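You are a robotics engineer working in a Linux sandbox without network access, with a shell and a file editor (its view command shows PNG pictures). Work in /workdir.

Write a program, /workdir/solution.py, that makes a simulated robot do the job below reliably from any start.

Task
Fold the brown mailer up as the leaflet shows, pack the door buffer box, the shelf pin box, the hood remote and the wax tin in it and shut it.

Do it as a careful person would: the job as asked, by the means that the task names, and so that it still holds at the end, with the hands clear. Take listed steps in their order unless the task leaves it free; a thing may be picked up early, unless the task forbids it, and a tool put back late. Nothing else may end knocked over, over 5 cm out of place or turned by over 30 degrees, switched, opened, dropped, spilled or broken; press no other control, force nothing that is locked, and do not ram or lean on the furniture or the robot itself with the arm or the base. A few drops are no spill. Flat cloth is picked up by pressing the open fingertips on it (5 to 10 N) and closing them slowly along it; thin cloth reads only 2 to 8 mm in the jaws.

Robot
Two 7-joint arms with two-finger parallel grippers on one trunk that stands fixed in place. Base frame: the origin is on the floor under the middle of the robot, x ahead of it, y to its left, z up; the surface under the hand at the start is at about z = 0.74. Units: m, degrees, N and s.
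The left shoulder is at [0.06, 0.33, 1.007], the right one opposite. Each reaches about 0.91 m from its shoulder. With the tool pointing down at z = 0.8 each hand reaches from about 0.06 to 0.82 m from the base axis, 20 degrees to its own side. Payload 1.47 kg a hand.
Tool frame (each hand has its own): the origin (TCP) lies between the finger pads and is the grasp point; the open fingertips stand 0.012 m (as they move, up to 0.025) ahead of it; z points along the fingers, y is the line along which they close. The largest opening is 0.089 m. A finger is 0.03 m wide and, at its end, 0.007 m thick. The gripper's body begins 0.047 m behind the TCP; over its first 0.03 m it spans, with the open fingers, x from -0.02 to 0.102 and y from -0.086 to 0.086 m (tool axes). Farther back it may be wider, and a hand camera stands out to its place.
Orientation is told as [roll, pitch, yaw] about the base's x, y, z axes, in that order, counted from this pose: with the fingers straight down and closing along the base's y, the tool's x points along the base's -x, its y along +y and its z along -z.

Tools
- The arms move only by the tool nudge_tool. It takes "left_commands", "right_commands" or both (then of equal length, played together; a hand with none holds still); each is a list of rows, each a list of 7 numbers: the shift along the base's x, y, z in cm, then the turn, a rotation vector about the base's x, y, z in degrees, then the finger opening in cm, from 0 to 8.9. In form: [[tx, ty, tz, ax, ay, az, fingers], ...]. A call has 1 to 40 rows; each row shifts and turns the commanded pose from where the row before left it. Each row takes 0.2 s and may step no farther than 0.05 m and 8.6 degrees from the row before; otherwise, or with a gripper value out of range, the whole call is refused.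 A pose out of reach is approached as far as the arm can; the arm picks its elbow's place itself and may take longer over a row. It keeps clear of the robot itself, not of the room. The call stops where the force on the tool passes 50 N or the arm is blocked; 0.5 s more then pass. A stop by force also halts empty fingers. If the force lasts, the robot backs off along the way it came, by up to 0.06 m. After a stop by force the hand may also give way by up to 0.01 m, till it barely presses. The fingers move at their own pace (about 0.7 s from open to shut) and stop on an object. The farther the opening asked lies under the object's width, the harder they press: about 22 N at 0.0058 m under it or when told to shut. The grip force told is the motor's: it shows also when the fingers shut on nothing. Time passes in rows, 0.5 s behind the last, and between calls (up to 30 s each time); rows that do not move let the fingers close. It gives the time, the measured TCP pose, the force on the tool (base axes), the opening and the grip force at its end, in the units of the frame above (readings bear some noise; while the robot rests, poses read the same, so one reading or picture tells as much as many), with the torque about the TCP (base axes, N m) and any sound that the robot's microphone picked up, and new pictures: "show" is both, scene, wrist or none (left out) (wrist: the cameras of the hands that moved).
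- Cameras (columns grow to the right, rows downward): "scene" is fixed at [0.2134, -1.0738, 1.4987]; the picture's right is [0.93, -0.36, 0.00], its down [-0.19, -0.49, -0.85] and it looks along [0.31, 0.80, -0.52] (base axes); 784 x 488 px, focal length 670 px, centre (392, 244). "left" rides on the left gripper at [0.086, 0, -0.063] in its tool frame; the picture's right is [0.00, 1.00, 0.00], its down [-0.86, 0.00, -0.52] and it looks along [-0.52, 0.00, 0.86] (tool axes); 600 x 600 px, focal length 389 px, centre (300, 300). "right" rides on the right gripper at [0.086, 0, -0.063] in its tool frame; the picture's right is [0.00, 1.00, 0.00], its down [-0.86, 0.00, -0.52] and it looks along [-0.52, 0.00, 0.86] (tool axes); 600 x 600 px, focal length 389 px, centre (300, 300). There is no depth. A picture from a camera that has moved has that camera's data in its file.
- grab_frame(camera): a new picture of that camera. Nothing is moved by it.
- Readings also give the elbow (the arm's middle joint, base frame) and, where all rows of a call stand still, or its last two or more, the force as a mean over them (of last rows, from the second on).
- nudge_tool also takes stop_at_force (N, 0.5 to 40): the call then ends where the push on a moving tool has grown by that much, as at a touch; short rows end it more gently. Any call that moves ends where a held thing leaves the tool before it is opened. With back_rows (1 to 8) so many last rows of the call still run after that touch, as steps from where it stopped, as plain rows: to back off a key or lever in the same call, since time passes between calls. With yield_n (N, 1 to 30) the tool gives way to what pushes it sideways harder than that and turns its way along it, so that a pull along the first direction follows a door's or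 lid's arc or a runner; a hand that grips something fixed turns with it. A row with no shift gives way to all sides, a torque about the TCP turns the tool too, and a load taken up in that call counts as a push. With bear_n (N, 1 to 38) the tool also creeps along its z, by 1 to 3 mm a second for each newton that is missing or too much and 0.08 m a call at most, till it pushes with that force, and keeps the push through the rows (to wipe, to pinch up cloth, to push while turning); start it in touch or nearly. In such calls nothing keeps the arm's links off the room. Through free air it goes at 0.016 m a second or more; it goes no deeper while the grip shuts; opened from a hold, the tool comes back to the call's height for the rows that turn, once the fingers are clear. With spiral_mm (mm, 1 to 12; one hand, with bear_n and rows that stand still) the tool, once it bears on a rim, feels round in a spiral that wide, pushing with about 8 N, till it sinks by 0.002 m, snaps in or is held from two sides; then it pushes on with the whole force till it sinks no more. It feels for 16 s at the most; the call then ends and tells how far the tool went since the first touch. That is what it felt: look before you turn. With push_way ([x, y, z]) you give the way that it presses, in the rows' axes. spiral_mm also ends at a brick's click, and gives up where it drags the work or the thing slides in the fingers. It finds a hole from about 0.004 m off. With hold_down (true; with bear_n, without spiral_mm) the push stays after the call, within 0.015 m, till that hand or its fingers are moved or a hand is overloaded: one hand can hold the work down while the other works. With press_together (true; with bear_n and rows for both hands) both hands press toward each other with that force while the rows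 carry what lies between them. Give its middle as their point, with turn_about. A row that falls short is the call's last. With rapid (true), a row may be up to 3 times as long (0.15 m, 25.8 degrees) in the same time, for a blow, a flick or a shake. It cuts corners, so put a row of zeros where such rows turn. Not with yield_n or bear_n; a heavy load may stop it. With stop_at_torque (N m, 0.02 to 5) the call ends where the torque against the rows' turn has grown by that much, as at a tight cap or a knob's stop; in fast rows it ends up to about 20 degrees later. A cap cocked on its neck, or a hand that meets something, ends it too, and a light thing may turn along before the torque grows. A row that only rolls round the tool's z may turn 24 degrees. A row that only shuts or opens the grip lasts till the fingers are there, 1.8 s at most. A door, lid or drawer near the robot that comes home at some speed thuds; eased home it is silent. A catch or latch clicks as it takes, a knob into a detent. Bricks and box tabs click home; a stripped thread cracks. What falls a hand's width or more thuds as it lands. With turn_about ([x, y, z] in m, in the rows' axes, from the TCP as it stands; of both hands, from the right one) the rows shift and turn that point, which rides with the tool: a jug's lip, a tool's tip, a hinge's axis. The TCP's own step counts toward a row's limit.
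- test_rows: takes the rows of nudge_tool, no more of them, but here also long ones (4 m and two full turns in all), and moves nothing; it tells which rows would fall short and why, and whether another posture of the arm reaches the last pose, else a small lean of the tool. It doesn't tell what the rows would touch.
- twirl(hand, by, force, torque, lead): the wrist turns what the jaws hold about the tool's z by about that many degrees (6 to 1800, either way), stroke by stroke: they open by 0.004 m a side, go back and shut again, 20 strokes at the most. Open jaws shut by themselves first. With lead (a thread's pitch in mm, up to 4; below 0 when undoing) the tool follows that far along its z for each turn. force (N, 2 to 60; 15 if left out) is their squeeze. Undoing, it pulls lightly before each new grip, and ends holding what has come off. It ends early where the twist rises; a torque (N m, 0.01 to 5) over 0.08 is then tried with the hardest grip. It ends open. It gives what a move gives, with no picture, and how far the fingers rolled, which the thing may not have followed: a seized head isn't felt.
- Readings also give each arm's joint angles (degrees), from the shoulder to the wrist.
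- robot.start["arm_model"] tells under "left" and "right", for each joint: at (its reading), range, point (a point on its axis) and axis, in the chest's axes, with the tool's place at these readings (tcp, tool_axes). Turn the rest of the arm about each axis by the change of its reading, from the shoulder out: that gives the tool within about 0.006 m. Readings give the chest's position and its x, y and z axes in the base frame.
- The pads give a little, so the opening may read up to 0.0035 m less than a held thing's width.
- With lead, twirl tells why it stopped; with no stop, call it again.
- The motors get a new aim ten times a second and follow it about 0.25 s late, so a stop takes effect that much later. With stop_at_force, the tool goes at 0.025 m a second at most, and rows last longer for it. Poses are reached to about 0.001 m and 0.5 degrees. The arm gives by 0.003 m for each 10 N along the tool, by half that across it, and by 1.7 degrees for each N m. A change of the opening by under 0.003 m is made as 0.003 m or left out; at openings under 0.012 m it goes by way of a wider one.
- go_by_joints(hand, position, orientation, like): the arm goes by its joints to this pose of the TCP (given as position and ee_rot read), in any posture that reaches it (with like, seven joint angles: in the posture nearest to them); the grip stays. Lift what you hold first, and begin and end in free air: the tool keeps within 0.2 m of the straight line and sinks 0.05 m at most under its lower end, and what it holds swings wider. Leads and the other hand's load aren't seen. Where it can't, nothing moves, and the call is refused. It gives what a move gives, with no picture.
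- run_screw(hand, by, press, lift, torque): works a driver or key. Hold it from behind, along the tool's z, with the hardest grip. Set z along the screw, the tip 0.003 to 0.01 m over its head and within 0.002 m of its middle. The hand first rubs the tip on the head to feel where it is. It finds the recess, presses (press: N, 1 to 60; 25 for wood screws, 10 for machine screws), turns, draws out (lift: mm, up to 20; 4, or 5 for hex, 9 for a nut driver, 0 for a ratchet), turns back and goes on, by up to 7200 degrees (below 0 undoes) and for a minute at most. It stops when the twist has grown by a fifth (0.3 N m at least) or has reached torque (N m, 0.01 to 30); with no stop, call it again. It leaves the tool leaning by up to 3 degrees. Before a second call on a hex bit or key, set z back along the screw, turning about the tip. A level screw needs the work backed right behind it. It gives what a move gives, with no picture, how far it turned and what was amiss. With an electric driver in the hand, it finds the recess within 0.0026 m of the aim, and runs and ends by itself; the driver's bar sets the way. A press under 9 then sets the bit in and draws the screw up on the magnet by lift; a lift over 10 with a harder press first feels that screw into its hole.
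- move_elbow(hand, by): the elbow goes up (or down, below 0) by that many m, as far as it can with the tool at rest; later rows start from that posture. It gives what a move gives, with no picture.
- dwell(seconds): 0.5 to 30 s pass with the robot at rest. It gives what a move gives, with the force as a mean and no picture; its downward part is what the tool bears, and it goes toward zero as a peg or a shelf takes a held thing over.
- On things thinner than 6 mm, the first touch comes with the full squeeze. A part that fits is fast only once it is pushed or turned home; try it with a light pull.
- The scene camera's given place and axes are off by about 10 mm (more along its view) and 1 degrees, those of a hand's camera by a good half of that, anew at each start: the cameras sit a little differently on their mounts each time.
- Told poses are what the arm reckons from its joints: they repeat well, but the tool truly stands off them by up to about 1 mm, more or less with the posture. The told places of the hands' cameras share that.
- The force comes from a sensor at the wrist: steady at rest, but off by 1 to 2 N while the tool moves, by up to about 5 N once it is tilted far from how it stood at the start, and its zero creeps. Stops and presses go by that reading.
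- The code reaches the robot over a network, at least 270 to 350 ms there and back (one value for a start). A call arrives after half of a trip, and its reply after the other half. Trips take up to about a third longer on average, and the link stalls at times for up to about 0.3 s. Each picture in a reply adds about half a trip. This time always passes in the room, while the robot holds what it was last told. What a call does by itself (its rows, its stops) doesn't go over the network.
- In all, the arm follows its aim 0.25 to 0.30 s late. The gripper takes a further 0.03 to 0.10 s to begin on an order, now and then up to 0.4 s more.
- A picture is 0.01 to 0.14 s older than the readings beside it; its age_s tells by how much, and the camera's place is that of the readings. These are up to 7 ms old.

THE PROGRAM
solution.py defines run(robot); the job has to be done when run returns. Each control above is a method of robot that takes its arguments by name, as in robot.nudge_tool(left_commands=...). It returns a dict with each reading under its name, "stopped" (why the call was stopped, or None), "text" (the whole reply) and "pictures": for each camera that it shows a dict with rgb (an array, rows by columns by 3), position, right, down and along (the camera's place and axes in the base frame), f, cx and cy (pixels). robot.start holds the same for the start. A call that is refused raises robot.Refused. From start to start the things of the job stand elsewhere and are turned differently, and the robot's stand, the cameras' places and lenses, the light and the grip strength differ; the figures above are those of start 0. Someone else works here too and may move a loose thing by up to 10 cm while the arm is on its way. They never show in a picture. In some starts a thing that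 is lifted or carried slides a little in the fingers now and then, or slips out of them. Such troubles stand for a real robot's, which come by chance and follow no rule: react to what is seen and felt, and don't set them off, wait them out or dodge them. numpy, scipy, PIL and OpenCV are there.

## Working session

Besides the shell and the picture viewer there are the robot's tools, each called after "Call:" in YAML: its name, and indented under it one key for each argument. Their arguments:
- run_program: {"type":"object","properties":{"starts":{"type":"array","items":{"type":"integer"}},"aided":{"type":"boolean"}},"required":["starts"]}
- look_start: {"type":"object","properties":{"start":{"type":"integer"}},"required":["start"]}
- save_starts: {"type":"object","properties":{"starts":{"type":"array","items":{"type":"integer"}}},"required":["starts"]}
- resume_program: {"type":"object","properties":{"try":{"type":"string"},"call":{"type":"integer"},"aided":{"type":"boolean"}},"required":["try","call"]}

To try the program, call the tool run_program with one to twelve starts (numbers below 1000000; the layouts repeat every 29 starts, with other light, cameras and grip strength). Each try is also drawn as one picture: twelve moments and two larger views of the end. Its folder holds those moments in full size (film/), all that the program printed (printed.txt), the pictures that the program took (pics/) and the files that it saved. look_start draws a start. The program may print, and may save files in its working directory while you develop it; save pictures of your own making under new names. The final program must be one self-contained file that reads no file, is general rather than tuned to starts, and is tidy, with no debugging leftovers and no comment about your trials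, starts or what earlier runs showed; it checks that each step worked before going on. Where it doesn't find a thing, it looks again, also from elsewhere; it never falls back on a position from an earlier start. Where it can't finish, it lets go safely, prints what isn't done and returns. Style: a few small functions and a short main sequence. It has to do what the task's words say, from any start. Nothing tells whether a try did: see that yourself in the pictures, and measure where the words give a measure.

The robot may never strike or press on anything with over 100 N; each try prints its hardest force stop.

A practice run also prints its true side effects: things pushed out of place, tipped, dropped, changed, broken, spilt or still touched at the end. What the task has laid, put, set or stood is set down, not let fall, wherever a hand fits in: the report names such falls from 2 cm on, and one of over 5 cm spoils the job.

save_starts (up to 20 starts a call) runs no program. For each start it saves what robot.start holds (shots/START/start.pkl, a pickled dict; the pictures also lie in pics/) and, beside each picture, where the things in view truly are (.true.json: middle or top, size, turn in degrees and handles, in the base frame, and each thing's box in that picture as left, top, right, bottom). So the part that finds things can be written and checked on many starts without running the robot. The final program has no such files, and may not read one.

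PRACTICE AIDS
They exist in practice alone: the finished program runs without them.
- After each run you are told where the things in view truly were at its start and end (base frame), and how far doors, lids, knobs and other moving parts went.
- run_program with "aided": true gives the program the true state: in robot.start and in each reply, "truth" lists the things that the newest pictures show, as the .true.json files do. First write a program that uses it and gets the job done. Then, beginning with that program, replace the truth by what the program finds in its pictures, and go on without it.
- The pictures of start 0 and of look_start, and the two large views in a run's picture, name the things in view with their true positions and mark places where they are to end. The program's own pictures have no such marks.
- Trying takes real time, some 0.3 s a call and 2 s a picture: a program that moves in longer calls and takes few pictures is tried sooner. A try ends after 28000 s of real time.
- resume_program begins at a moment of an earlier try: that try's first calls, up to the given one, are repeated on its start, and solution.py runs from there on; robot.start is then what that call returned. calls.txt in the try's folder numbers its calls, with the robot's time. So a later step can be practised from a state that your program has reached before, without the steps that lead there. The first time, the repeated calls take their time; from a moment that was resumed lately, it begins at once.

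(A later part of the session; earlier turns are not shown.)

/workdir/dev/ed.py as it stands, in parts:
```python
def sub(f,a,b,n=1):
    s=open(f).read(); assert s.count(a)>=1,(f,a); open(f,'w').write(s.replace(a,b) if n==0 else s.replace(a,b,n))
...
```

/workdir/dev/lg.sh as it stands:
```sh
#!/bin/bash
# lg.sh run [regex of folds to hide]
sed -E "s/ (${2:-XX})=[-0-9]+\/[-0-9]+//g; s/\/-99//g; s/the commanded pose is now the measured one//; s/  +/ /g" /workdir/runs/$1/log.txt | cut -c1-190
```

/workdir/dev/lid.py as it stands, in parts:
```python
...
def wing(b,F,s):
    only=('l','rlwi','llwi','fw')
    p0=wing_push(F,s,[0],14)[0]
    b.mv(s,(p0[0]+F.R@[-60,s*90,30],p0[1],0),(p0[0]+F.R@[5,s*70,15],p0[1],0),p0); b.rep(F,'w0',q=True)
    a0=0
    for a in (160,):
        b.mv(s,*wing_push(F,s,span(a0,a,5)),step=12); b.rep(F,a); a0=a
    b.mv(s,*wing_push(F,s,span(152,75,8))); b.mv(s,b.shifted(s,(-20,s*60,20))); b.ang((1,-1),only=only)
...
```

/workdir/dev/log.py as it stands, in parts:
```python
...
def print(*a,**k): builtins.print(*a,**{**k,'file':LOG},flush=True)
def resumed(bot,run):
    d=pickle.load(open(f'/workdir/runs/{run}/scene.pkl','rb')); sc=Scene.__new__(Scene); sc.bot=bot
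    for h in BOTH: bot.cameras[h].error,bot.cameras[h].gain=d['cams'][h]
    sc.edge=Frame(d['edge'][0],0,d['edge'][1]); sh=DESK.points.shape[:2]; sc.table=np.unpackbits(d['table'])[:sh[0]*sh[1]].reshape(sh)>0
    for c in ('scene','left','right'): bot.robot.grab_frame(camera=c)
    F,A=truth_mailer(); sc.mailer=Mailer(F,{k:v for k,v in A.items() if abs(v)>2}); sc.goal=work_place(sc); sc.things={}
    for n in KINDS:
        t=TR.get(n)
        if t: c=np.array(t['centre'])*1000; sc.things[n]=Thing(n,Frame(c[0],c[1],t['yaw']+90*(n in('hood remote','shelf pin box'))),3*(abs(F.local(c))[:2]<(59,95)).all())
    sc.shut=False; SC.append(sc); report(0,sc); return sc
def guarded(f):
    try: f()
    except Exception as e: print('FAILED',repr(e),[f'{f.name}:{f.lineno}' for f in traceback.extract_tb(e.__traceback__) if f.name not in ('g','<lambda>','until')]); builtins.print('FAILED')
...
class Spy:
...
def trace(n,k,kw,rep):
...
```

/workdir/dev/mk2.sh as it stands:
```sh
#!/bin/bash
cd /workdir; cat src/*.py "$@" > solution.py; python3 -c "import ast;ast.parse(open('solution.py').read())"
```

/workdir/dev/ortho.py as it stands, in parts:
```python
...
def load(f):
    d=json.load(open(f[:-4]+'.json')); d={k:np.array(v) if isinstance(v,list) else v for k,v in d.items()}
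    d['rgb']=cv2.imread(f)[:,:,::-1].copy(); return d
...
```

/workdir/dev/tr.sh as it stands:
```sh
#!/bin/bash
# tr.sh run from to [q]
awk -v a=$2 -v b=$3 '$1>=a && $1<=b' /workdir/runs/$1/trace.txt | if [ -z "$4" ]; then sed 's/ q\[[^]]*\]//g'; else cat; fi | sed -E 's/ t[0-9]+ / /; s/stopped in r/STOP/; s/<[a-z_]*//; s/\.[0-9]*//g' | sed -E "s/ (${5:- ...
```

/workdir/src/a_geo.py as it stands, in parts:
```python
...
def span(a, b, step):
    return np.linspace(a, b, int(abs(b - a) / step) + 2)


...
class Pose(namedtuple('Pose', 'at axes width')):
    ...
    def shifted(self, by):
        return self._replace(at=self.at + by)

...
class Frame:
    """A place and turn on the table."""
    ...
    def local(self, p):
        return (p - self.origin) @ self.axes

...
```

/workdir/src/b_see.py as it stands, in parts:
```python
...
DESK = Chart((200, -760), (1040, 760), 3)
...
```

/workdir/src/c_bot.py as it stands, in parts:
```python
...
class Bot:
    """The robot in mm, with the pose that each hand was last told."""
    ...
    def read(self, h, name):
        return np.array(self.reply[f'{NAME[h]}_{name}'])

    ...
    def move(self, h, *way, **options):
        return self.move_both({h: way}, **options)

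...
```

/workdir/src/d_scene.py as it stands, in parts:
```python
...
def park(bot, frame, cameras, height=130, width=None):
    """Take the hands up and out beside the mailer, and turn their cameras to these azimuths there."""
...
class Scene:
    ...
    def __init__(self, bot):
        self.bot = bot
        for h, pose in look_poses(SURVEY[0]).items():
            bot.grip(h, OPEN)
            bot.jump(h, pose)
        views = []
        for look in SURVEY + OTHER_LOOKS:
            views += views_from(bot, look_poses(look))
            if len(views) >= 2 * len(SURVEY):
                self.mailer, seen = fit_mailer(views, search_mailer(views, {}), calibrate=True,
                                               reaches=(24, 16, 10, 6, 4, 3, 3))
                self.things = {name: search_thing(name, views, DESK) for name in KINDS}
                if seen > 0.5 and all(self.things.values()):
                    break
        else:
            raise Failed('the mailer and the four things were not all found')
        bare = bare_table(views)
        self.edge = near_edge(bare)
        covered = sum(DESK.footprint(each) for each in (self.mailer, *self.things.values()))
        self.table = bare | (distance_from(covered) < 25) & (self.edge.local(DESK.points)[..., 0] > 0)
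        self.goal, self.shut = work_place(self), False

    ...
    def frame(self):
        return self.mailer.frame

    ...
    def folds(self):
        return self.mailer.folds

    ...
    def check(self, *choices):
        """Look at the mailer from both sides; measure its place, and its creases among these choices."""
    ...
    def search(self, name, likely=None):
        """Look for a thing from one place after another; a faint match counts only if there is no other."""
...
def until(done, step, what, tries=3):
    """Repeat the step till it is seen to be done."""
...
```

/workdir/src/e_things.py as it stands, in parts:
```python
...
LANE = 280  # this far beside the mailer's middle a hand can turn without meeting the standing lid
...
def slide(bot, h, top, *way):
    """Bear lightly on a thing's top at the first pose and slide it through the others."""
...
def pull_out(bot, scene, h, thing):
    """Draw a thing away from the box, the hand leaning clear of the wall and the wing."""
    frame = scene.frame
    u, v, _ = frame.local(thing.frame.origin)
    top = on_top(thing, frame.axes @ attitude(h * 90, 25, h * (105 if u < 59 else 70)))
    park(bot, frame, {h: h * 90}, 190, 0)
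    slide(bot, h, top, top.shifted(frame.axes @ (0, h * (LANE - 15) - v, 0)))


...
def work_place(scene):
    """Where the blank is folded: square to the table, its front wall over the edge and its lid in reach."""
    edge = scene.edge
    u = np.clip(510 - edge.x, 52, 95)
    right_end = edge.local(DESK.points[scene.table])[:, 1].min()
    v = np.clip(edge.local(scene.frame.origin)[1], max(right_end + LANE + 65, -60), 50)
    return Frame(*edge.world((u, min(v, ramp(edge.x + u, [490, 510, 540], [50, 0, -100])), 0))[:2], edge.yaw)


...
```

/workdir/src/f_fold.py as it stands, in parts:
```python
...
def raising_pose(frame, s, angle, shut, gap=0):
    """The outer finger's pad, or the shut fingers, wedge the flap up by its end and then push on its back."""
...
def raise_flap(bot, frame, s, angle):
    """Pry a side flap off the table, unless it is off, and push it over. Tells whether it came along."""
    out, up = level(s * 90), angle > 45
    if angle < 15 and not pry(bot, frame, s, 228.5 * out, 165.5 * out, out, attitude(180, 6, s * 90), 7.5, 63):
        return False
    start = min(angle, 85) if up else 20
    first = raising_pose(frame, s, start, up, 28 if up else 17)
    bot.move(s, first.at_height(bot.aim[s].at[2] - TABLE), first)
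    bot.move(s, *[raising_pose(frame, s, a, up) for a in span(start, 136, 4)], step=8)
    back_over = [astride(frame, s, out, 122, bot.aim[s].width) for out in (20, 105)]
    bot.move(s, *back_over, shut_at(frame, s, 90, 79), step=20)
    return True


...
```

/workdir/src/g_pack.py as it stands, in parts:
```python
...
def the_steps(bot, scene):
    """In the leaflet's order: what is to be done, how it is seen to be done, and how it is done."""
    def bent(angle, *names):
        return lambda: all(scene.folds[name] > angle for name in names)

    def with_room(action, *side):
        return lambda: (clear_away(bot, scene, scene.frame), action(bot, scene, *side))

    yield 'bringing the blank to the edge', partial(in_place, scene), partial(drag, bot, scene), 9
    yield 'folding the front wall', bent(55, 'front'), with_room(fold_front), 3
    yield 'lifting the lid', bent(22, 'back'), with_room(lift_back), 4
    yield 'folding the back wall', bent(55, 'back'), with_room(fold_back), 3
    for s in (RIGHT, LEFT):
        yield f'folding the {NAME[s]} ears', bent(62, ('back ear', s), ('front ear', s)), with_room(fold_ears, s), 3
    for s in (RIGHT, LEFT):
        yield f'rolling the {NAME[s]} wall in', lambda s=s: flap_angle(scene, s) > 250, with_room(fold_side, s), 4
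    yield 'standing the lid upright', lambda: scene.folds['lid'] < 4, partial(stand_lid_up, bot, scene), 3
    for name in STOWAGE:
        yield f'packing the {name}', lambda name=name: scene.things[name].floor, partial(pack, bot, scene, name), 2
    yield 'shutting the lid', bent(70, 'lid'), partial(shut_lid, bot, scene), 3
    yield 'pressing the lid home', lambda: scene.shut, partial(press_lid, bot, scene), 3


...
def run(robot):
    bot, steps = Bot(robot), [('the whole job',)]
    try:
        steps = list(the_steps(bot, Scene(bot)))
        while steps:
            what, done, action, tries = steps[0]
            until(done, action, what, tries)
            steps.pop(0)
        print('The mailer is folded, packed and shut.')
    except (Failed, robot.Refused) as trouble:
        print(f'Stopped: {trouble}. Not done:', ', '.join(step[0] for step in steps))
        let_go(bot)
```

```bash
cd /workdir; dev/tr.sh 113_start749 250 290; ls runs 2>/dev/null | tail -3; ls
```

```text
250 travel |L [17 255 236] F[-0 -0 -0] w88 |R [8 -254 234] F[0 -0 0] w89 T[14 1] -3 toR=93 oR=90 feL=73 beL=79 beR=90 f=88 b=87
251 travel |L [17 255 236] F[-0 -0 -0] w88 |R [8 -255 236] F[0 -0 0] w89 T[14 1] -3 toR=93 feL=73 oR=90 beL=79 beR=90 f=88 b=87
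252 jump |R [8 -254 237] F[0 -0 0] w89 T[14 1] -3 toR=93 feL=73 oR=90 beL=79 beR=90 f=88 b=87
255 travel |L [-14 255 105] F[-0 -0 -0] w30 |R [-14 -254 105] F[0 -0 0] w30 T[-1 -1] 0 toR=93 feL=73 oR=90 feR=90 iR=86 f=88
256 come_down |R [-5 -95 80] F[0 -0 0] w0 T[3 4] 2 toR=93 oR=90 iR=86 feR=90 beR=90 l=13 f=88 b=87
257 touch |R [-5 -94 72] F[0 -0 -0] w0 T[3 4] 2 toR=93 oR=90 iR=86 feR=90 beR=90 l=13 f=88 b=87
258 touch STOP |R [-5 -95 65] F[0 -0 0] w0 T[3 4] 2 toR=93 oR=90 iR=86 feR=90 beR=90 l=13 f=88 b=87
259 bear |R [-4 -94 65] F[1 -0 24] w0 T[4 4] 2 toR=93 oR=90 iR=86 feR=90 beR=90 l=13 f=88 b=87
260 come_down |L [-0 140 43] F[-4 0 23] w0 |r [-4 -94 65] F[2 0 23] w0 T[4 4] 2 toR=93 oR=90 iR=86 feR=90 feL=73 beL=78 beR=90 f=88 b=85
261 push_ears_in |L [-8 144 28] F[-0 -0 0] w0 |r [-4 -96 65] F[-1 -5 24] w0 T[21 -0] -7 toR=93 feL=79 oR=90 iR=86 feR=90 beR=90 f=88 b=85
262 come_down |L [0 205 28] F[-0 -0 0] w60 |r [-4 -96 65] F[-0 -5 25] w0 T[21 -0] -7 toR=93 oR=90 iR=86 feR=90 beR=90 feL=79 f=88 b=86
263 touch |L [0 205 9] F[-0 -0 -0] w60 |r [-4 -96 65] F[-0 -5 24] w0 T[21 -0] -7 toR=93 oR=90 iR=86 feR=90 beR=90 feL=79 f=88 b=86
264 touch STOP |L [0 205 3] F[-0 -0 0] w60 |r [-4 -96 65] F[-0 -5 24] w0 T[21 -0] -7 toR=93 oR=90 iR=86 feR=90 beR=90 feL=79 f=88 b=86
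265 pry |L [0 205 3] F[-1 -0 3] w60 |r [-4 -96 65] F[-0 -4 24] w0 T[21 -0] -7 toR=93 oR=90 iR=86 feR=90 beR=90 feL=79 f=88 b=86
266 pry |L [0 203 2] F[-2 8 3] w62 |r [-4 -96 65] F[-0 -5 24] w0 T[21 -0] -7 toR=93 oR=90 iR=86 feR=90 beR=90 feL=79 f=88 b=86
267 pry |L [1 203 2] F[-2 11 4] w62 |r [-4 -96 65] F[-0 -5 24] w0 T[21 -0] -7 toR=93 oR=90 iR=86 feR=90 beR=90 feL=79 f=88 b=86
268 pry |L [0 203 7] F[-0 10 0] w62 |r [-4 -96 65] F[-1 -5 24] w0 T[21 -0] -7 toR=93 oR=90 iR=86 feR=90 beR=90 feL=79 f=88 b=86
269 pry |L [0 201 16] F[-0 9 1] w62 |r [-4 -96 65] F[-0 -5 24] w0 T[21 -0] -7 toR=93 iL=6 oR=90 iR=86 feR=90 toL=6 beR=90 feL=79 f=88 b=86
270 pry |L [0 199 24] F[-2 9 1] w62 |r [-4 -96 65] F[-0 -5 24] w0 T[21 -0] -7 toR=93 iL=10 oR=90 iR=86 feR=90 toL=9 beR=90 feL=79 f=88 b=86
271 pry |L [0 196 32] F[-2 8 1] w62 |r [-4 -96 65] F[-0 -5 24] w0 T[21 -0] -7 toR=93 oR=90 iL=13 iR=86 feR=90 toL=13 beR=90 feL=79 f=88 b=86
272 pry |L [0 193 39] F[-3 8 3] w62 |r [-4 -96 65] F[-0 -5 24] w0 T[21 -0] -7 toR=93 oR=90 iR=86 iL=18 feR=90 beR=90 toL=15 feL=79 f=88 b=86
273 pry |L [0 188 45] F[-2 7 3] w62 |r [-4 -96 65] F[-0 -4 24] w0 T[21 -0] -7 toR=93 oR=90 iR=86 feR=90 iL=24 beR=90 toL=15 feL=79 f=88 b=86
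274 pry |L [-0 182 51] F[-4 7 4] w62 |r [-4 -96 65] F[-0 -5 24] w0 T[21 -0] -7 toR=93 oR=90 iR=86 feR=90 iL=33 beR=90 toL=14 feL=79 f=88 b=86
275 pry |L [0 175 58] F[-3 4 4] w61 |r [-4 -96 65] F[-0 -5 24] w0 T[21 -0] -7 toR=93 oR=90 iR=86 feR=90 iL=41 beR=90 feL=79 toL=14 f=88 b=86
276 pry |L [0 168 62] F[-4 4 5] w62 |r [-4 -96 65] F[0 -5 24] w0 T[21 -0] -7 toR=93 oR=90 iR=86 feR=90 iL=52 beR=90 feL=79 toL=11 f=88 b=86
277 pry |L [0 173 65] F[-0 -0 0] w60 |r [-4 -96 65] F[-0 -5 24] w0 T[21 -0] -7 toR=93 oR=90 iR=86 feR=90 beR=90 iL=22 feL=79 f=88 b=86
278 raise_flap |L [-4 204 11] F[-0 -0 0] w60 |r [-4 -96 65] F[-0 -4 25] w0 T[21 -0] -7 toR=93 iL=22 oR=90 iR=86 feR=90 beR=90 feL=79 f=88 b=86
279 raise_flap STOP |L [-2 64 110] F[-1 -0 -0] w26 T[16 -142] -3 f=87 feL=81 iL=24 l=14 wiL=49 beL=80 b=87 oL=34
280 bear |R [-9 -105 8] F[-0 -2 6] w0 T[16 -142] -3 f=88 feL=81 iL=24 beL=80 b=87 oL=31 l=14 wiL=49 iR=85
281 raise_flap |L [-6 197 78] F[-1 -0 0] w0 |r [-7 -104 8] F[-3 -4 24] w0 T[16 -141] -3 f=90 feL=81 beL=79 b=87 oL=18 l=14 wiL=49 iR=85 feR=90
282 iron_top |L [-6 197 78] F[-1 0 0] w0 |r [-7 -104 8] F[-3 -4 23] w0 T[16 -141] -3 f=90 feL=81 beL=79 b=87 oL=18 l=14 wiL=49 iR=85 feR=90
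283 iron_top |L [-5 92 66] F[-1 -0 -0] w0 |r [-6 -104 8] F[-3 -4 23] w0 T[16 -141] -3 f=90 feL=82 iL=24 beL=79 b=87 oL=18 l=14 wiL=49 iR=86
284 iron_top |L [-9 92 54] F[-0 -0 0] w0 |r [-6 -104 8] F[-2 -4 22] w0 T[16 -141] -3 f=90 feL=82 iL=24 beL=79 b=87 oL=18 l=14 wiL=49 iR=86
285 iron_top |L [-5 93 64] F[-0 -0 -0] w0 |r [-6 -104 8] F[-2 -4 22] w0 T[16 -141] -3 f=90 feL=82 iL=24 beL=79 b=87 oL=19 l=14 wiL=49 iR=86
286 let_up |L [-5 93 65] F[-0 -0 -0] w0 |r [-6 -104 8] F[-2 -4 22] w0 T[16 -141] -3 f=90 feL=82 iL=24 beL=79 b=87 oL=19 l=14 wiL=49 iR=86
287 let_up |L [-4 94 123] F[-0 -0 0] w0 |r [-6 -104 8] F[-3 -5 24] w0 T[16 -141] -3 f=90 feL=83 beL=79 b=87 oL=20 iL=24 l=14 wiL=49 iR=86
288 let_up |R [-3 -101 12] F[0 -0 -0] w0 T[16 -140] -3 f=90 feL=83 beL=79 b=88 oL=22 iL=24 l=14 wiL=49 iR=86
289 let_up |R [-6 -105 58] F[0 -0 -0] w0 T[16 -140] -3 f=90 feL=83 l=14 wiL=49 beL=79 b=88 iL=24 oL=22 toR=94 iR=86
290 travel |L [6 254 231] F[-1 -0 -0] w89 |R [18 -255 238] F[0 -0 0] w89 T[18 -143] -0 l=15 toR=94 oR=90 iR=86 beR=90 feR=90 b=88 f=90
113_start747
113_start748
113_start749
dev
pics
runs
shots
solution.py
src
start0
```

```bash
cd /workdir; python3 - <<'E'
import glob,re
for d in sorted(glob.glob('runs/*_start*')):
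    n=int(d.split('/')[1][:3])
    if n not in (90,94,98,108,113): continue
    try: L=open(d+'/log.txt').read().split('\n')
    except: continue
    last=None;o=[]
    for l in L:
        if l.startswith('#') and 'err' in l: last=l
        m=re.match(r'== \d+ (fold_back|fold_ears -?1|fold_side -?1|stand_lid_up)',l)
        if m and last:
            g=lambda k:(re.search(r' %s=(-?\d+)/(-?\d+)'%k,last) or [0,'0','0'])
            o.append(f"{m[1].replace('fold_','').replace(' ','')[:7]}:{g('l')[1]}/{g('l')[2].replace('-99','?')}")
    print(d[5:],*o)
E
```

```text
090_start642 back:3/? ears-1:5/? ears1:3/? side-1:0/0 side-1:1/? side1:-1/?
090_start644 back:3/? ears-1:6/? ears1:6/? side-1:1/? side1:-1/?
090_start647 back:4/? ears-1:6/? ears1:4/? side-1:2/? side1:1/?
090_start648 back:5/? ears-1:7/? ears1:7/? side-1:4/? side1:2/?
090_start650 back:3/? ears-1:6/? ears1:6/? side-1:3/? side1:0/0
090_start651 back:3/? ears-1:6/? ears1:0/0 side-1:3/? side1:1/?
090_start652 back:4/? ears-1:4/? ears1:2/? side-1:-4/? side1:0/0
090_start654 back:2/? ears-1:4/? ears1:3/? side-1:3/? side1:2/?
090_start655 back:2/? ears-1:5/? ears1:17/? side-1:27/? side1:27/? stand_l:11/?
090_start656 back:3/? ears-1:6/? ears1:3/? side-1:2/? side1:0/0
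090_start661 back:3/? ears-1:6/? ears1:3/? side-1:2/? side1:2/?
090_start663 back:3/? ears-1:6/? ears1:2/? side-1:0/0 side1:1/?
094_start667 back:4/? ears-1:6/? ears1:3/? side-1:5/? side1:0/0
094_start668 back:2/? ears-1:6/? ears1:6/? side-1:2/? side1:1/?
094_start669 back:2/? ears-1:5/? ears1:5/? side-1:3/? side-1:1/? side1:2/?
094_start670 back:3/? ears-1:5/? ears1:0/0 side-1:-3/? side1:0/0
094_start672 back:1/? ears-1:5/? ears1:5/? side-1:3/? side1:1/?
094_start674 back:2/? ears-1:5/? ears1:3/? side-1:3/? side1:0/0
094_start675 back:2/? ears-1:4/? ears1:2/? side-1:2/? side1:1/?
094_start678 back:4/? ears-1:5/? ears1:3/? side-1:3/? side1:0/0
094_start679 back:4/? ears-1:5/? ears1:6/? side-1:3/? side1:-1/?
094_start682 back:3/? ears-1:6/? ears1:2/? side-1:0/0 side1:2/?
094_start686 back:2/? ears-1:8/? ears1:5/? side-1:0/0 side-1:1/? side1:1/?
094_start687 back:3/? ears-1:5/? ears1:3/? side-1:-1/? side1:0/0
098_start669 back:2/? ears-1:5/? ears1:6/? side-1:2/? side1:1/?
098_start686 back:2/? ears-1:6/? ears1:5/? side-1:3/? side1:0/0
098_start688 back:2/? ears-1:5/? ears1:1/? side-1:-1/? side1:1/?
098_start689 back:4/? ears-1:7/? ears1:5/? side-1:2/? side1:1/?
098_start690 back:3/? ears-1:6/? ears1:5/? side-1:2/? side1:1/?
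098_start691 back:2/? ears-1:4/? ears1:3/? side-1:1/? side1:0/0
098_start692 back:3/? ears-1:5/? ears1:4/? side-1:3/? side1:2/?
098_start693 back:2/? ears-1:5/? ears1:3/? side-1:2/? side1:0/0
098_start701 back:1/? ears-1:5/? ears1:5/? side-1:3/? side1:2/?
098_start705 back:3/? ears-1:7/? ears1:4/? side-1:6/? side1:0/0
098_start706 back:2/? ears-1:7/? ears1:4/? side-1:5/? side1:2/?
098_start710 back:3/? ears-1:4/? ears1:5/? side-1:-1/? side1:0/0
108_start694 back:2/? ears-1:6/? ears1:5/? side-1:3/? side1:1/?
108_start695 back:3/? ears-1:5/? ears1:4/? side-1:2/? side1:1/?
108_start696 back:2/? ears-1:5/? ears1:6/? side-1:2/? side1:-3/? side1:-4/?
108_start697 back:2/? ears-1:5/? ears1:4/? side-1:1/? side1:1/?
108_start698 back:10/? ears-1:11/? ears1:9/? side-1:8/? side1:6/? stand_l:6/?
108_start716 back:3/? ears-1:5/? ears1:1/? side-1:0/0 side1:0/0
108_start717 back:2/? ears-1:6/? ears1:1/? side-1:0/0 side1:1/?
108_start721 back:4/? ears-1:6/? ears1:4/? side-1:2/? side1:2/?
113_start736 back:3/? ears-1:6/? ears1:9/? side-1:4/? side1:-2/?
113_start737 back:3/? ears-1:7/? ears1:3/? side-1:1/? side1:2/?
113_start738 back:3/? ears-1:6/? ears1:8/? side-1:4/? side1:1/?
113_start739 back:4/? ears-1:4/? ears1:4/? side-1:4/? side1:2/?
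113_start740 back:2/? ears-1:4/? ears1:2/? side-1:0/0 side1:1/?
113_start741 back:3/? ears-1:4/? ears1:4/? side-1:2/? side1:2/?
113_start742 back:3/? ears-1:5/? ears1:4/? side-1:1/? side1:0/0
113_start743 back:4/? ears-1:6/? ears1:3/? side-1:1/? side1:2/?
113_start744 back:2/? ears-1:8/? ears1:7/? side-1:4/? side1:2/?
113_start747 back:3/? ears-1:6/? ears1:3/? side-1:0/0 side1:0/0
113_start748 back:3/? ears-1:4/? ears1:2/? side-1:1/? side1:1/?
113_start749 back:19/? ears-1:18/? ears1:17/? side-1:16/? side1:11/?
```

```bash
cd /workdir; dev/lg.sh 113_start749 | head -40
```

```text
 thing off wax tin F(777.0,178.0,0.0) [5. 0. 0.] 6
#13 F(568.7,-80.0,6.6) 0.00 err[ 0.7 1. -0.1] 
edge F(390.7,0.0,0.0)
== 13 drag t=18
#20 aside door buffer box F(777.0,-345.0,134.0) [ 599. -409.]
#36 aside shelf pin box F(438.0,276.0,-4.0) [437. 323.]
#52 aside wax tin F(771.0,178.0,0.0) [695. 188.]
#73 F(491.3,-62.0,1.2) 0.84 err[ 1.3 0. -0.2] 
== 73 fold_front t=146
#88 F(492.5,-61.8,1.9) 0.90 err[ 0.5 0.2 -0.2] f=68/70
== 88 lift_back t=189
#118 F(491.2,-61.6,1.0) 0.85 err[ 1.2 0.4 -0.1] f=68/70 b=16/17 l=19
== 118 lift_back t=257
#134 F(491.2,-61.8,1.0) 0.85 err[ 1.2 0.2 -0.2] f=68/70 b=24 l=19
== 134 fold_back t=294
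#149 F(490.6,-61.6,0.9) 0.80 err[ 0.6 0.4 -0.1] f=68/70 b=62/61 l=18
== 149 fold_ears -1 t=327
#169 F(490.8,-61.3,1.0) 0.81 err[ 1.8 0.7 -0. ] f=58/61 b=54/53 l=17 feR=84/80 beR=81/78
== 169 fold_ears 1 t=389
#188 F(490.7,-61.6,1.0) 0.80 err[1.7 0.4 0. ] f=58/61 b=52/51 l=16 feL=85/79 beL=82/78 feR=84/80 beR=79/78
== 188 fold_side -1 t=450
 walls 82/61 79/80 [-0. 1.7]
 walls 85/61 86/86 [-0. 1.4]
 walls 85/61 85/86 [-0. 1.4]
 >235 heard: click, click
 roll_in True
#254 F(506.3,-58.9,-1.5) 0.92 err[1.3 1.1 0.5] f=87/88 b=89/87 l=11 feL=85/73 beL=82/79 feR=89 beR=89/90 oR=90/90 toR=91/93 iR=90
== 254 fold_side 1 t=625
 >279 stopped in row 33 (right hand): the force on the tool passed its limit at 50 N (the readings are from after the stop); the commanded pose is now the m
 iron failed
#293 F(522.4,-201.9,-2.1) 0.71 err[ 1.4 1.1 -0.1] f=91/90 b=88/88 l=15/15 feL=84 beL=83 oL=23 toL=2 iL=25 feR=86/90 beR=88/90 oR=90/90 toR=91/94 iR=90/86
== 293 pull_out -1 t=718
 not seen door buffer box [0.587, -0.358, 0.748]
#313 F(523.1,-202.2,-2.1) 0.94 err[2.1 0.8 0.2] f=90 b=88/88 l=15 feL=82 beL=85/79 wiL=0/49 oL=23/23 toL=-1/1 iL=26/24 feR=84 beR=82/90 oR=91/90 toR=93/94 iR=90
== 313 pull_out -1 t=802
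 not seen door buffer box [0.588, -0.412, 0.748]
#333 F(523.2,-202.5,-2.1) 0.93 err[2.2 0.5 0.3] f=90 b=88/88 l=15 feL=81 beL=87/79 wiL=0/49 oL=23/23 toL=-3/1 iL=27/24 feR=84 beR=82/90 oR=90/90 toR=96/94 iR=91
== 333 pull_out -1 t=886
 not seen door buffer box [0.587, -0.452, 0.748]
 not seen door buffer box [0.587, -0.452, 0.748]
```

```bash
cd /workdir; ls runs | cut -c1-3 | sort | uniq -c | tail -30 | tr '\n' ' '; echo; for r in 090 094 098 108 113; do grep -H -E "stopped in" runs/${r}_*/trace.txt | grep -v -E "touch|lower|let_up|press_lid|close_on|push_home|slide" | cut -c1-120; done; echo; for r in 090 094 098 108 113; do grep -H -E "SHORT" runs/${r}_*/log.txt | grep -v 113_start749| cut -c1-150; done | head -30
```

```text
     12 084       1 085       1 086       1 087       1 088       1 089      12 090       1 091       1 092       1 093      12 094      12 095       4 096       4 097      12 098      12 099       1 100       1 101       1 102       1 103       1 104       1 105       1 106       1 107       8 108       1 109       1 110       1 111      12 112      12 113 
runs/090_start648/trace.txt:299 t750 travel<set_in stopped in r |R [26.6 -280.5 34.1] F[-0.1 -0.5 0.1] w29 q[-10 21 4 12
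runs/090_start648/trace.txt:316 t793 travel<set_in stopped in r |R [23.8 -281.2 35.2] F[-0.2 -0.5 0.2] w29 q[-9 20 4 120
runs/090_start650/trace.txt:371 t880 travel<set_in stopped in r |R [70. -278.7 33.] F[-0.1 -0.7 0.4] w37 q[-2 22 10 119 
runs/090_start650/trace.txt:411 t980 travel<set_in stopped in r |L [25.4 279.7 35.9] F[-0.5 0.5 -0.7] w55 q[-30 15 34 13
runs/090_start650/trace.txt:473 t1172 fold_wing stopped in r |l [-29.3 123.2 24.3] F[-3. 6.1 9.] w61 |R [47.2 -62.1 146.
runs/090_start650/trace.txt:506 t1272 fold_wing stopped in r |l [-32.3 107.6 25.5] F[2.5 1.5 8.4] w63 |R [40.6 -214.4 14
runs/090_start656/trace.txt:348 t841 travel<set_in stopped in r |R [101.4 -279.6 33.8] F[0.5 -0.1 0.1] w37 q[-42 33 48 1
runs/090_start663/trace.txt:510 t1352 shut_lid stopped in r |L [-30.7 43.7 79.3] F[0. 0. 2.5] w47 q[33 1 -1 145 -35 19 1
runs/094_start669/trace.txt:178 t439 come_down<pry stopped in r |l [-3.5 34.4 7.7] F[-3.4 -4.3 22.9] w31 |R [-0.8 -206.4
runs/094_start669/trace.txt:443 t1072 travel<set_in stopped in r |L [108.5 279.1 35.4] F[0.2 0.5 -0.6] w54 q[-7 26 14 11
runs/094_start669/trace.txt:484 t1173 set_in<carry_in stopped in r |L [-22.8 115.3 83.3] F[-0. 1. -0.3] w40 q[-1 9 30 12
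runs/094_start669/trace.txt:522 t1252 travel<set_in stopped in r |L [-14.8 279.8 37.6] F[-0. 0.8 -0.5] w41 q[-6 7 14 139
runs/094_start670/trace.txt:293 t711 travel<set_in stopped in r |R [136.1 -280.6 33.9] F[-0. 0.4 -0.1] w29 q[-21 32 22 1
runs/094_start678/trace.txt:294 t710 set_in<carry_in stopped in r |R [-11.9 -117.2 81.2] F[0. -0.5 0.5] w29 q[-45 16 68 
runs/094_start679/trace.txt:304 t750 travel<set_in stopped in r |R [63.5 -278.4 34.4] F[0.6 -0. 0.2] w36 q[-3 21 12 120 
runs/098_start689/trace.txt:466 t1143 shut_lid stopped in r |L [-31.2 43.3 80.2] F[1.2 -0.4 2.1] w47 q[36 5 -1 140 -34 2
runs/098_start690/trace.txt:37 t84 put_aside<clear_away stopped in r |R [96.9 -312.3 16.4] F[0.3 0.1 0.9] w71 q[16 39 -3
runs/098_start690/trace.txt:364 t904 travel<set_in stopped in r |L [118.8 280.2 36.8] F[0.2 0.1 -1.4] w40 q[-18 29 20 10
runs/108_start696/trace.txt:21 t50 put_aside<clear_away stopped in r |L [126.6 248.5 29.7] F[0.1 0.2 -0.3] w40 q[11 40 9
runs/108_start698/trace.txt:359 t887 travel<set_in stopped in r |R [88.1 -337. 35.] F[0.5 -0.6 -0.2] w36 q[1 21 -3 120 2
runs/108_start698/trace.txt:427 t1084 travel<set_in stopped in r |L [-17.5 280.2 36.8] F[-0.2 0.1 -0.3] w41 q[-8 9 16 13
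runs/108_start721/trace.txt:53 t115 put_aside<clear_away stopped in r |L [-117.4 -219.8 30.8] F[-0.8 1.2 0.9] w41 q[10 4
runs/108_start721/trace.txt:359 t869 travel<set_in stopped in r |R [185.9 -280.1 34.8] F[-0.1 0.1 0.1] w28 q[-11 40 24 9
runs/108_start721/trace.txt:501 t1262 fold_wing<fold_flaps stopped in r |L [20.5 81.8 125.5] F[-0.7 0.3 0.] w0 q[113 -48
runs/113_start738/trace.txt:303 t738 travel<set_in stopped in r |R [109.2 -280.1 33.6] F[-0.5 0.4 -0.5] w37 q[-7 31 6 10
runs/113_start740/trace.txt:452 t1167 lead_lid_down<shut_lid stopped in r |L [-31.1 43. 79.6] F[-1. -0.2 3.] w47 q[26 4 
runs/113_start741/trace.txt:37 t83 put_aside<clear_away stopped in r |L [214.9 196.7 21.2] F[-0.1 0.4 0.9] w41 q[1 37 3 
runs/113_start741/trace.txt:400 t982 travel<set_in stopped in r |L [44.2 281.2 35.2] F[0.6 0.6 0.4] w41 q[-24 23 30 121 
runs/113_start744/trace.txt:37 t84 put_aside<clear_away stopped in r |R [264.2 -173. 32.7] F[0.1 0.3 -0.2] w29 q[-8 40 1
runs/113_start744/trace.txt:404 t1014 fold_wing<fold_flaps stopped in r |l [-28.9 106.8 62.2] F[-3. 0.9 28.3] w37 |R [19
runs/113_start749/trace.txt:279 t683 raise_flap<fold_side stopped in r |L [-2.3 64.6 110.4] F[-1.8 -0.9 -0.6] w26 q[6 19

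runs/090_start642/log.txt:  SHORT 258 right [ 1.6 -0.4  5.3] [ 0.1 -0.1  0.4] [0.1 0.  0.5] [  15.   24.   20.  121.  -13.   37. -136.]
runs/090_start642/log.txt:  SHORT 259 right [-1.2 -0.4 -5.4] [0. 0. 0.] [0.  0.  0.3] [  12.   12.   24.  117.   -6.   52. -141.]
runs/090_start642/log.txt:  SHORT 346 right [1.8 2.4 5.6] [ 0.1 -0.3 -0. ] [ 0.  -0.1  0.6] [  18.   23.   17.  121.  -11.   37. -138.]
runs/090_start642/log.txt:  SHORT 397 left [ 2.4 -3.2  4.8] [-0.1 -0.4 -0. ] [-0.2  0.1 -0.3] [ 149.  -28. -125.  130.  -38.   39. -129.]
runs/090_start642/log.txt:  SHORT 398 left [-2.3  3.8 -5.2] [0.2 0.6 0. ] [-0.2 -0.3 -0.4] [ 129.  -13. -103.  127.  -16.   52. -144.]
runs/090_start644/log.txt:  SHORT 206 right [-14.  -43.6  80.2] [-5.9 -0.1 -0.2] [ 1.1 -0.4  0.2] [   3.   -2.    2.  136.    0.   45. -176.]
runs/090_start644/log.txt:  SHORT 301 left [-0.1 -3.9  5.6] [-0.2 -0.3 -0. ] [0.2 0.2 0.4] [  13.   24.   21.  120.  -14.   37. -136.]
runs/090_start644/log.txt:  SHORT 302 left [-0.7  3.9 -5.9] [-0.2  0.4 -0. ] [0.3 0.5 0.6] [   9.   13.   25.  116.   -6.   52. -141.]
runs/090_start647/log.txt:  SHORT 253 left [-0.5 -2.2  5. ] [-0.  -0.4 -0.2] [ 0.1  0.1 -0.2] [ -10.   29.   38.  120.  -28.   40. -134.]
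runs/090_start647/log.txt:  SHORT 254 left [-0.2  3.1 -5.9] [0.1 0.5 0.1] [ 0.2  0.2 -0.2] [ -17.   16.   47.  116.  -15.   54. -143.]
runs/090_start648/log.txt:  SHORT 273 left [ 1.2 -2.6  5.5] [-0.1 -0.4  0. ] [ 0.1 -0.1 -0.2] [  20.   36.   17.  100.  -14.   45. -138.]
runs/090_start648/log.txt:  SHORT 274 left [ 0.1  3.7 -6.2] [ 0.1  0.5 -0.1] [ 0.2  0.4 -0.4] [  18.   27.   20.   96.  -11.   59. -140.]
runs/090_start651/log.txt:  SHORT 265 left [ 1.7 -4.2  4.7] [-0.1 -0.6 -0.1] [ 0.3 -0.5  0. ] [  16.   30.   19.  111.  -14.   40. -138.]
runs/090_start651/log.txt:  SHORT 266 left [ 0.2  4.1 -5.3] [-0.3  0.4 -0. ] [ 0.  -0.2 -0.3] [  12.   19.   23.  108.   -9.   54. -142.]
runs/090_start656/log.txt:  SHORT 248 right [ 4.2 -0.3  4.1] [-0.2 -0.7  0.2] [ 0.5 -0.1  0. ] [ -32.   35.   60.  126.  -46.   44. -118.]
runs/090_start656/log.txt:  SHORT 251 right [-2.1 -0.6 -5.3] [ 0.3  0.3 -0.4] [ 0.6 -0.3  0.1] [ -41.   28.   72.  126.  -36.   50. -124.]
runs/090_start656/log.txt:  SHORT 300 left [-0.2 -3.5  5.4] [-0.1 -0.3 -0.1] [-0.6  0.   0.7] [  -6.   28.   38.  122.  -27.   39. -131.]
runs/090_start656/log.txt:  SHORT 301 left [-0.7  4.5 -5.1] [0.  0.4 0.1] [-0.3  0.4  0.5] [ -14.   14.   47.  118.  -13.   53. -141.]
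runs/090_start663/log.txt:  SHORT 348 left [ 2.2 -2.5  4.9] [-0.2 -0.4  0. ] [0.7 0.3 0.1] [ 135.  -45. -109.  127.  -57.   52. -118.]
runs/090_start663/log.txt:  SHORT 349 left [-1.   4.2 -5.5] [0.1 0.4 0. ] [ 0.5  0.6 -0.2] [ 123.  -39.  -90.  124.  -45.   64. -126.]
runs/094_start667/log.txt:  SHORT 258 left [ 2.8 -3.5  5.7] [-0.2 -0.3 -0.3] [-0.2  0.  -0.1] [  20.   25.   16.  118.  -11.   38. -138.]
runs/094_start667/log.txt:  SHORT 259 left [-1.3  4.2 -6. ] [0.1 0.1 0.5] [ 0.   0.4 -0.4] [  17.   14.   19.  114.   -6.   53. -141.]
runs/094_start668/log.txt:  SHORT 231 right [3.7 0.6 4.3] [ 0.  -0.2 -0. ] [ 0.3  0.2 -0.1] [ -35.   39.   64.  125.  -50.   48. -119.]
runs/094_start668/log.txt:  SHORT 232 right [-2.4  0.1 -5. ] [-0.3  0.4  0. ] [ 0.4 -0.1 -0.2] [ -48.   30.   82.  122.  -36.   60. -127.]
runs/094_start668/log.txt:  SHORT 286 left [ 3.  -2.6  4.3] [-0.3 -0.6  0. ] [0.1 0.6 0. ] [  -5.   27.   37.  122.  -26.   38. -130.]
runs/094_start668/log.txt:  SHORT 287 left [ 0.   4.4 -5.5] [0.1 0.4 0.1] [ 0.1  0.8 -0.3] [ -12.   14.   46.  119.  -12.   52. -140.]
runs/094_start674/log.txt:  SHORT 279 left [-1.  -4.2  4.7] [-0.3 -0.7  0.2] [ 0.  -0.3 -0.1] [ -19.   34.   53.  122.  -41.   43. -118.]
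runs/094_start674/log.txt:  SHORT 280 left [-0.6  3.9 -4.8] [ 0.1  0.6 -0.1] [ 0.   0.  -0.1] [ -31.   22.   68.  119.  -25.   55. -128.]
runs/094_start675/log.txt:  SHORT 284 left [ 1.7 -3.3  5.1] [-0.2 -0.5 -0. ] [0.1 0.1 0.1] [ -35.   35.   62.  127.  -47.   44. -121.]
runs/094_start675/log.txt:  SHORT 285 left [-1.4  3.5 -5.2] [0.3 0.5 0. ] [0.4 0.3 0.4] [ -52.   26.   83.  124.  -31.   57. -131.]
```

```bash
cd /workdir; python3 - <<'E'
import glob,pickle,numpy as np
exec(open('src/a_geo.py').read()+open('src/b_see.py').read())
for d in sorted(glob.glob('runs/1[01][83]_start*')):
    try: s=pickle.load(open(d+'/scene.pkl','rb'))
    except: continue
    sh=DESK.points.shape[:2]; t=np.unpackbits(s['table'])[:sh[0]*sh[1]].reshape(sh)>0
    e=Frame(s['edge'][0],0,s['edge'][1]); p=e.local(DESK.points[t])
    L=open(d+'/log.txt').read()
    print(d[5:],'edge',round(e.x),round(e.yaw,1),'v',p[:,1].min().round(),p[:,1].max().round(),'u',p[:,0].max().round(),'pull_out',L.count('pull_out'))
E
grep -c pull_out runs/09[048]_*/log.txt | grep -v ':0'
```

```text
108_start694 edge 390 0.2 v -522.0 723.0 u 650.0 pull_out 0
108_start695 edge 391 -0.0 v -472.0 737.0 u 646.0 pull_out 0
108_start696 edge 389 -0.1 v -528.0 747.0 u 649.0 pull_out 0
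108_start697 edge 390 0.1 v -406.0 730.0 u 648.0 pull_out 0
108_start698 edge 388 0.1 v -472.0 724.0 u 650.0 pull_out 0
108_start716 edge 390 0.1 v -422.0 739.0 u 647.0 pull_out 0
108_start717 edge 390 0.2 v -421.0 734.0 u 651.0 pull_out 0
108_start721 edge 390 0.2 v -424.0 746.0 u 651.0 pull_out 0
113_start736 edge 388 0.1 v -422.0 730.0 u 650.0 pull_out 0
113_start737 edge 389 0.2 v -372.0 720.0 u 650.0 pull_out 0
113_start738 edge 437 0.1 v -572.0 730.0 u 601.0 pull_out 0
113_start739 edge 438 0.3 v -425.0 716.0 u 603.0 pull_out 0
113_start740 edge 390 0.0 v -370.0 743.0 u 647.0 pull_out 0
113_start741 edge 440 0.3 v -421.0 719.0 u 601.0 pull_out 0
113_start742 edge 387 0.0 v -574.0 719.0 u 650.0 pull_out 0
113_start743 edge 390 0.2 v -423.0 714.0 u 650.0 pull_out 0
113_start744 edge 391 -0.0 v -370.0 743.0 u 647.0 pull_out 0
113_start747 edge 389 0.2 v -470.0 729.0 u 651.0 pull_out 0
113_start748 edge 390 0.1 v -373.0 727.0 u 648.0 pull_out 0
113_start749 edge 391 0.0 v -472.0 749.0 u 646.0 pull_out 5
runs/094_start669/log.txt:1
runs/094_start678/log.txt:1
```

```bash
cd /workdir; cp -r src dev/src_v3
python3 - <<'E'
exec(open('dev/ed.py').read())
sub('src/g_pack.py',"""with_room(fold_side, s), 4
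    yield 'standing the lid upright'""","""with_room(fold_side, s), 5
        yield 'standing the lid upright'""")
sub('src/g_pack.py',"""', '.join(step[0] for step in steps))""","""', '.join(dict.fromkeys(step[0] for step in steps)))""")
sub('src/f_fold.py',"""    bot.move(s, *[raising_pose(frame, s, a, up) for a in span(start, 136, 4)], step=8)
    back_over""","""    bot.move(s, *[raising_pose(frame, s, a, up) for a in span(start, 136, 4)], step=8)
    if bot.reply['stopped']:
        return False
    back_over""")
sub('src/d_scene.py',"""        self.goal, self.shut = work_place(self), False""","""        self.right_end = self.edge.local(DESK.points[self.table])[:, 1].min()
        self.goal, self.shut = work_place(self), False""")
sub('src/e_things.py',"""    right_end = edge.local(DESK.points[scene.table])[:, 1].min()
    v = np.clip(edge.local(scene.frame.origin)[1], max(right_end""","""    v = np.clip(edge.local(scene.frame.origin)[1], max(scene.right_end""")
sub('src/e_things.py','''    """Draw a thing away from the box, the hand leaning clear of the wall and the wing."""''','''    """Draw a thing away from the box, but not off the table, the hand leaning clear of the wall and the wing."""''')
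sub('src/e_things.py',"""    park(bot, frame, {h: h * 90}, 190, 0)
    slide(bot, h, top, top.shifted(frame.axes @ (0, h * (LANE - 15) - v, 0)))""","""    room = scene.edge.local(thing.frame.origin)[1] - scene.right_end - 45
    park(bot, frame, {h: h * 90}, 190, 0)
    slide(bot, h, top, top.shifted(frame.axes @ (0, max(h * (LANE - 15) - v, -room), 0)))""")
sub('dev/log.py',"""    for c in ('scene','left','right'): bot""","""    sc.right_end=sc.edge.local(DESK.points[sc.table])[:,1].min()
    for c in ('scene','left','right'): bot""")
E
diff -r src dev/src_v3; awk 'length>120' src/*.py; cat dev/ed.py
```

```text
diff -r src/d_scene.py dev/src_v3/d_scene.py
70d69
<         self.right_end = self.edge.local(DESK.points[self.table])[:, 1].min()
diff -r src/e_things.py dev/src_v3/e_things.py
97c97
<     """Draw a thing away from the box, but not off the table, the hand leaning clear of the wall and the wing."""
---
>     """Draw a thing away from the box, the hand leaning clear of the wall and the wing."""
101d100
<     room = scene.edge.local(thing.frame.origin)[1] - scene.right_end - 45
103c102
<     slide(bot, h, top, top.shifted(frame.axes @ (0, max(h * (LANE - 15) - v, -room), 0)))
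---
>     slide(bot, h, top, top.shifted(frame.axes @ (0, h * (LANE - 15) - v, 0)))
204c203,204
<     v = np.clip(edge.local(scene.frame.origin)[1], max(scene.right_end + LANE + 65, -60), 50)
---
>     right_end = edge.local(DESK.points[scene.table])[:, 1].min()
>     v = np.clip(edge.local(scene.frame.origin)[1], max(right_end + LANE + 65, -60), 50)
diff -r src/f_fold.py dev/src_v3/f_fold.py
203,204d202
<     if bot.reply['stopped']:
<         return False
diff -r src/g_pack.py dev/src_v3/g_pack.py
308,309c308,309
<         yield f'rolling the {NAME[s]} wall in', lambda s=s: flap_angle(scene, s) > 250, with_room(fold_side, s), 5
<         yield 'standing the lid upright', lambda: scene.folds['lid'] < 4, partial(stand_lid_up, bot, scene), 3
---
>         yield f'rolling the {NAME[s]} wall in', lambda s=s: flap_angle(scene, s) > 250, with_room(fold_side, s), 4
>     yield 'standing the lid upright', lambda: scene.folds['lid'] < 4, partial(stand_lid_up, bot, scene), 3
335c335
<         print(f'Stopped: {trouble}. Not done:', ', '.join(dict.fromkeys(step[0] for step in steps)))
---
>         print(f'Stopped: {trouble}. Not done:', ', '.join(step[0] for step in steps))
def sub(f,a,b,n=1):
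    s=open(f).read(); assert s.count(a)>=1,(f,a); open(f,'w').write(s.replace(a,b) if n==0 else s.replace(a,b,n))
def between(f,a,b,new):
    s=open(f).read(); i=s.index(a); j=s.index(b,i) if b else len(s); open(f,'w').write(s[:i]+new+s[j:])
```

```bash
cd /workdir; python3 - <<'E'
import glob,re,collections
C=collections.Counter()
for d in sorted(glob.glob('runs/*_start*')):
    n=int(d.split('/')[1][:3])
    if n not in (84,90,94,98,108,113): continue
    try: L=open(d+'/log.txt').read(); T={l.split()[0]:l for l in open(d+'/trace.txt')}
    except: continue
    for m in re.finditer(r'SHORT (\d+)',L):
        k=T.get(m[1],'? ? ?').split()[2]; C[n>=108,k]+=1
        if 'raise' in k: print(d,T[m[1]][:150])
for k,v in sorted(C.items()): print(k,v)
E
python3 - <<'E'
import os; os.chdir('/workdir')
exec(open('dev/ed.py').read())
sub('src/f_fold.py',"""    bot.move(s, *[raising_pose(frame, s, a, up) for a in span(start, 136, 4)], step=8)
    if bot.reply['stopped']:
""","""    if not bot.move(s, *[raising_pose(frame, s, a, up) for a in span(start, 136, 4)], step=8):
""")
E
cat > dev/x.py <<'E'
def run(robot):
    bot=Bot(Spy(robot))
    def f():
        sc=resumed(bot,'113_start749'); sc.mailer.folds.update({'front':87,'back':89,'lid':11,('front ear',1):85,('back ear',1):82,**{(n,-1):89 for n in ('front ear','back ear','outer','top','inner')}}); sc.check()
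        steps=list(the_steps(bot,sc))[7:]
        for what,done,action,tries in steps: print('--',what); until(done,action,what,tries)
        builtins.print('DONE')
    guarded(f)
E
dev/mk2.sh dev/log.py dev/x.py
```

```text
(False, 'come_down<pry') 1
(False, 'grip<roll_in') 33
(False, 'roll_in<roll_till_it_clicks') 29
(False, 'travel<park') 2
(True, 'grip<roll_in') 16
(True, 'roll_in<roll_till_it_clicks') 13
(True, 'slide<pull_out') 1
(True, 'travel<leave') 1
(True, 'travel<views_from') 12
```

Call:
resume_program:
  try: "113_start749"
  call: 254
  aided: true

```text
start 749: the program ran to its end; ended at 1357 s after 270 calls; force stops 0; side effects: none; picture: runs/114_start749/film.png
truly, at the start (base frame, m): brown mailer middle [0.568, -0.081, 0.741], turned -83.0 degrees; door buffer box middle [0.777, -0.347, 0.748], turned 133.0 degrees; brown mailer inside top [0.572, -0.081, 0.743], turned -83.0 degrees; shelf pin box middle [0.437, 0.276, 0.749], turned -94.0 degrees; hood remote middle [0.681, -0.356, 0.748], turned -42.0 degrees; wax tin middle [0.772, 0.178, 0.749], turned -81.0 degrees; brown mailer left front ear middle [0.465, 0.029, 0.741], turned to -0.0 degrees (shut 90.0, open 0.0); brown mailer left inner wall middle [0.544, 0.117, 0.741], turned to 0.0 degrees (shut 90.0, open 0.0); brown mailer left wall top middle [0.548, 0.083, 0.741], turned to 0.0 degrees (shut 90.0, open 0.0); brown mailer left outer wall middle [0.553, 0.048, 0.741], turned to -0.0 degrees (shut 90.0, open 0.0); brown mailer front wall middle [0.478, -0.092, 0.741], turned to 0.0 degrees (shut 90.0, open 0.0); brown mailer left back ear middle [0.642, 0.05, 0.741], turned to 0.0 degrees (shut 90.0, open 0.0); brown mailer right front ear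 middle [0.494, -0.212, 0.741], turned to -0.0 degrees (shut 90.0, open 0.0); brown mailer back wall middle [0.658, -0.07, 0.741], turned to -0.0 degrees (shut 90.0, open 0.0); brown mailer left lid wing middle [0.734, 0.05, 0.741], turned to 0.0 degrees (shut 90.0, open 0.0); brown mailer right outer wall middle [0.583, -0.21, 0.741], turned to -0.0 degrees (shut 90.0, open 0.0)
truly, at the end (base frame, m): brown mailer left wall top middle [0.51, 0.033, 0.804], turned to 94.3 degrees (shut 90.0, open 0.0); brown mailer right wall top middle [0.503, -0.157, 0.804], turned to 93.4 degrees (shut 90.0, open 0.0); brown mailer left outer wall middle [0.51, 0.036, 0.773], turned to 89.6 degrees (shut 90.0, open 0.0); brown mailer left lid wing middle [0.51, 0.025, 0.779], turned to 88.6 degrees (shut 90.0, open 0.0); brown mailer right outer wall middle [0.503, -0.161, 0.773], turned to 89.6 degrees (shut 90.0, open 0.0); brown mailer right lid wing middle [0.504, -0.15, 0.779], turned to 89.0 degrees (shut 90.0, open 0.0); brown mailer left inner wall middle [0.51, 0.029, 0.773], turned to 85.5 degrees (shut 90.0, open 0.0); brown mailer right inner wall middle [0.503, -0.154, 0.773], turned to 85.9 degrees (shut 90.0, open 0.0); brown mailer lid middle [0.507, -0.062, 0.802], turned to 91.3 degrees (shut 90.0, open 0.0); brown mailer back wall middle [0.565, -0.064, 0.773], turned to 91.0 degrees (shut 90.0, open 0.0); brown mailer front wall middle [0.447, -0.06, 0.773], turned to 89.3 degrees (shut 90.0, open 0.0); brown mailer tuck flap middle [0.45, -0.06, 0.772], turned to 88.3 degrees (shut 90.0, open 0.0)
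truly, parts that move: brown mailer left front ear turns from 90 (shut) to 0 (open) degrees: -0 at the start, -2.8 to 135.9 on the way, 89.5 at the end; brown mailer left inner wall turns from 90 (shut) to 0 (open) degrees: 0 at the start, 0 to 107.9 on the way, 85.5 at the end; brown mailer left wall top turns from 90 (shut) to 0 (open) degrees: 0 at the start, -0.9 to 98.3 on the way, 94.3 at the end; brown mailer left outer wall turns from 90 (shut) to 0 (open) degrees: -0 at the start, -0.1 to 90.4 on the way, 89.6 at the end; brown mailer front wall turns from 90 (shut) to 0 (open) degrees: 0 at the start, 0 to 136.4 on the way, 89.3 at the end; brown mailer left back ear turns from 90 (shut) to 0 (open) degrees: 0 at the start, 0 to 133.9 on the way, 89.5 at the end; brown mailer right front ear turns from 90 (shut) to 0 (open) degrees: -0 at the start, -2.8 to 134.7 on the way, 89.5 at the end; brown mailer back wall turns from 90 (shut) to 0 (open) degrees: -0 at the start, -0 to 91.2 on the way, 91 at the end
DONE
```

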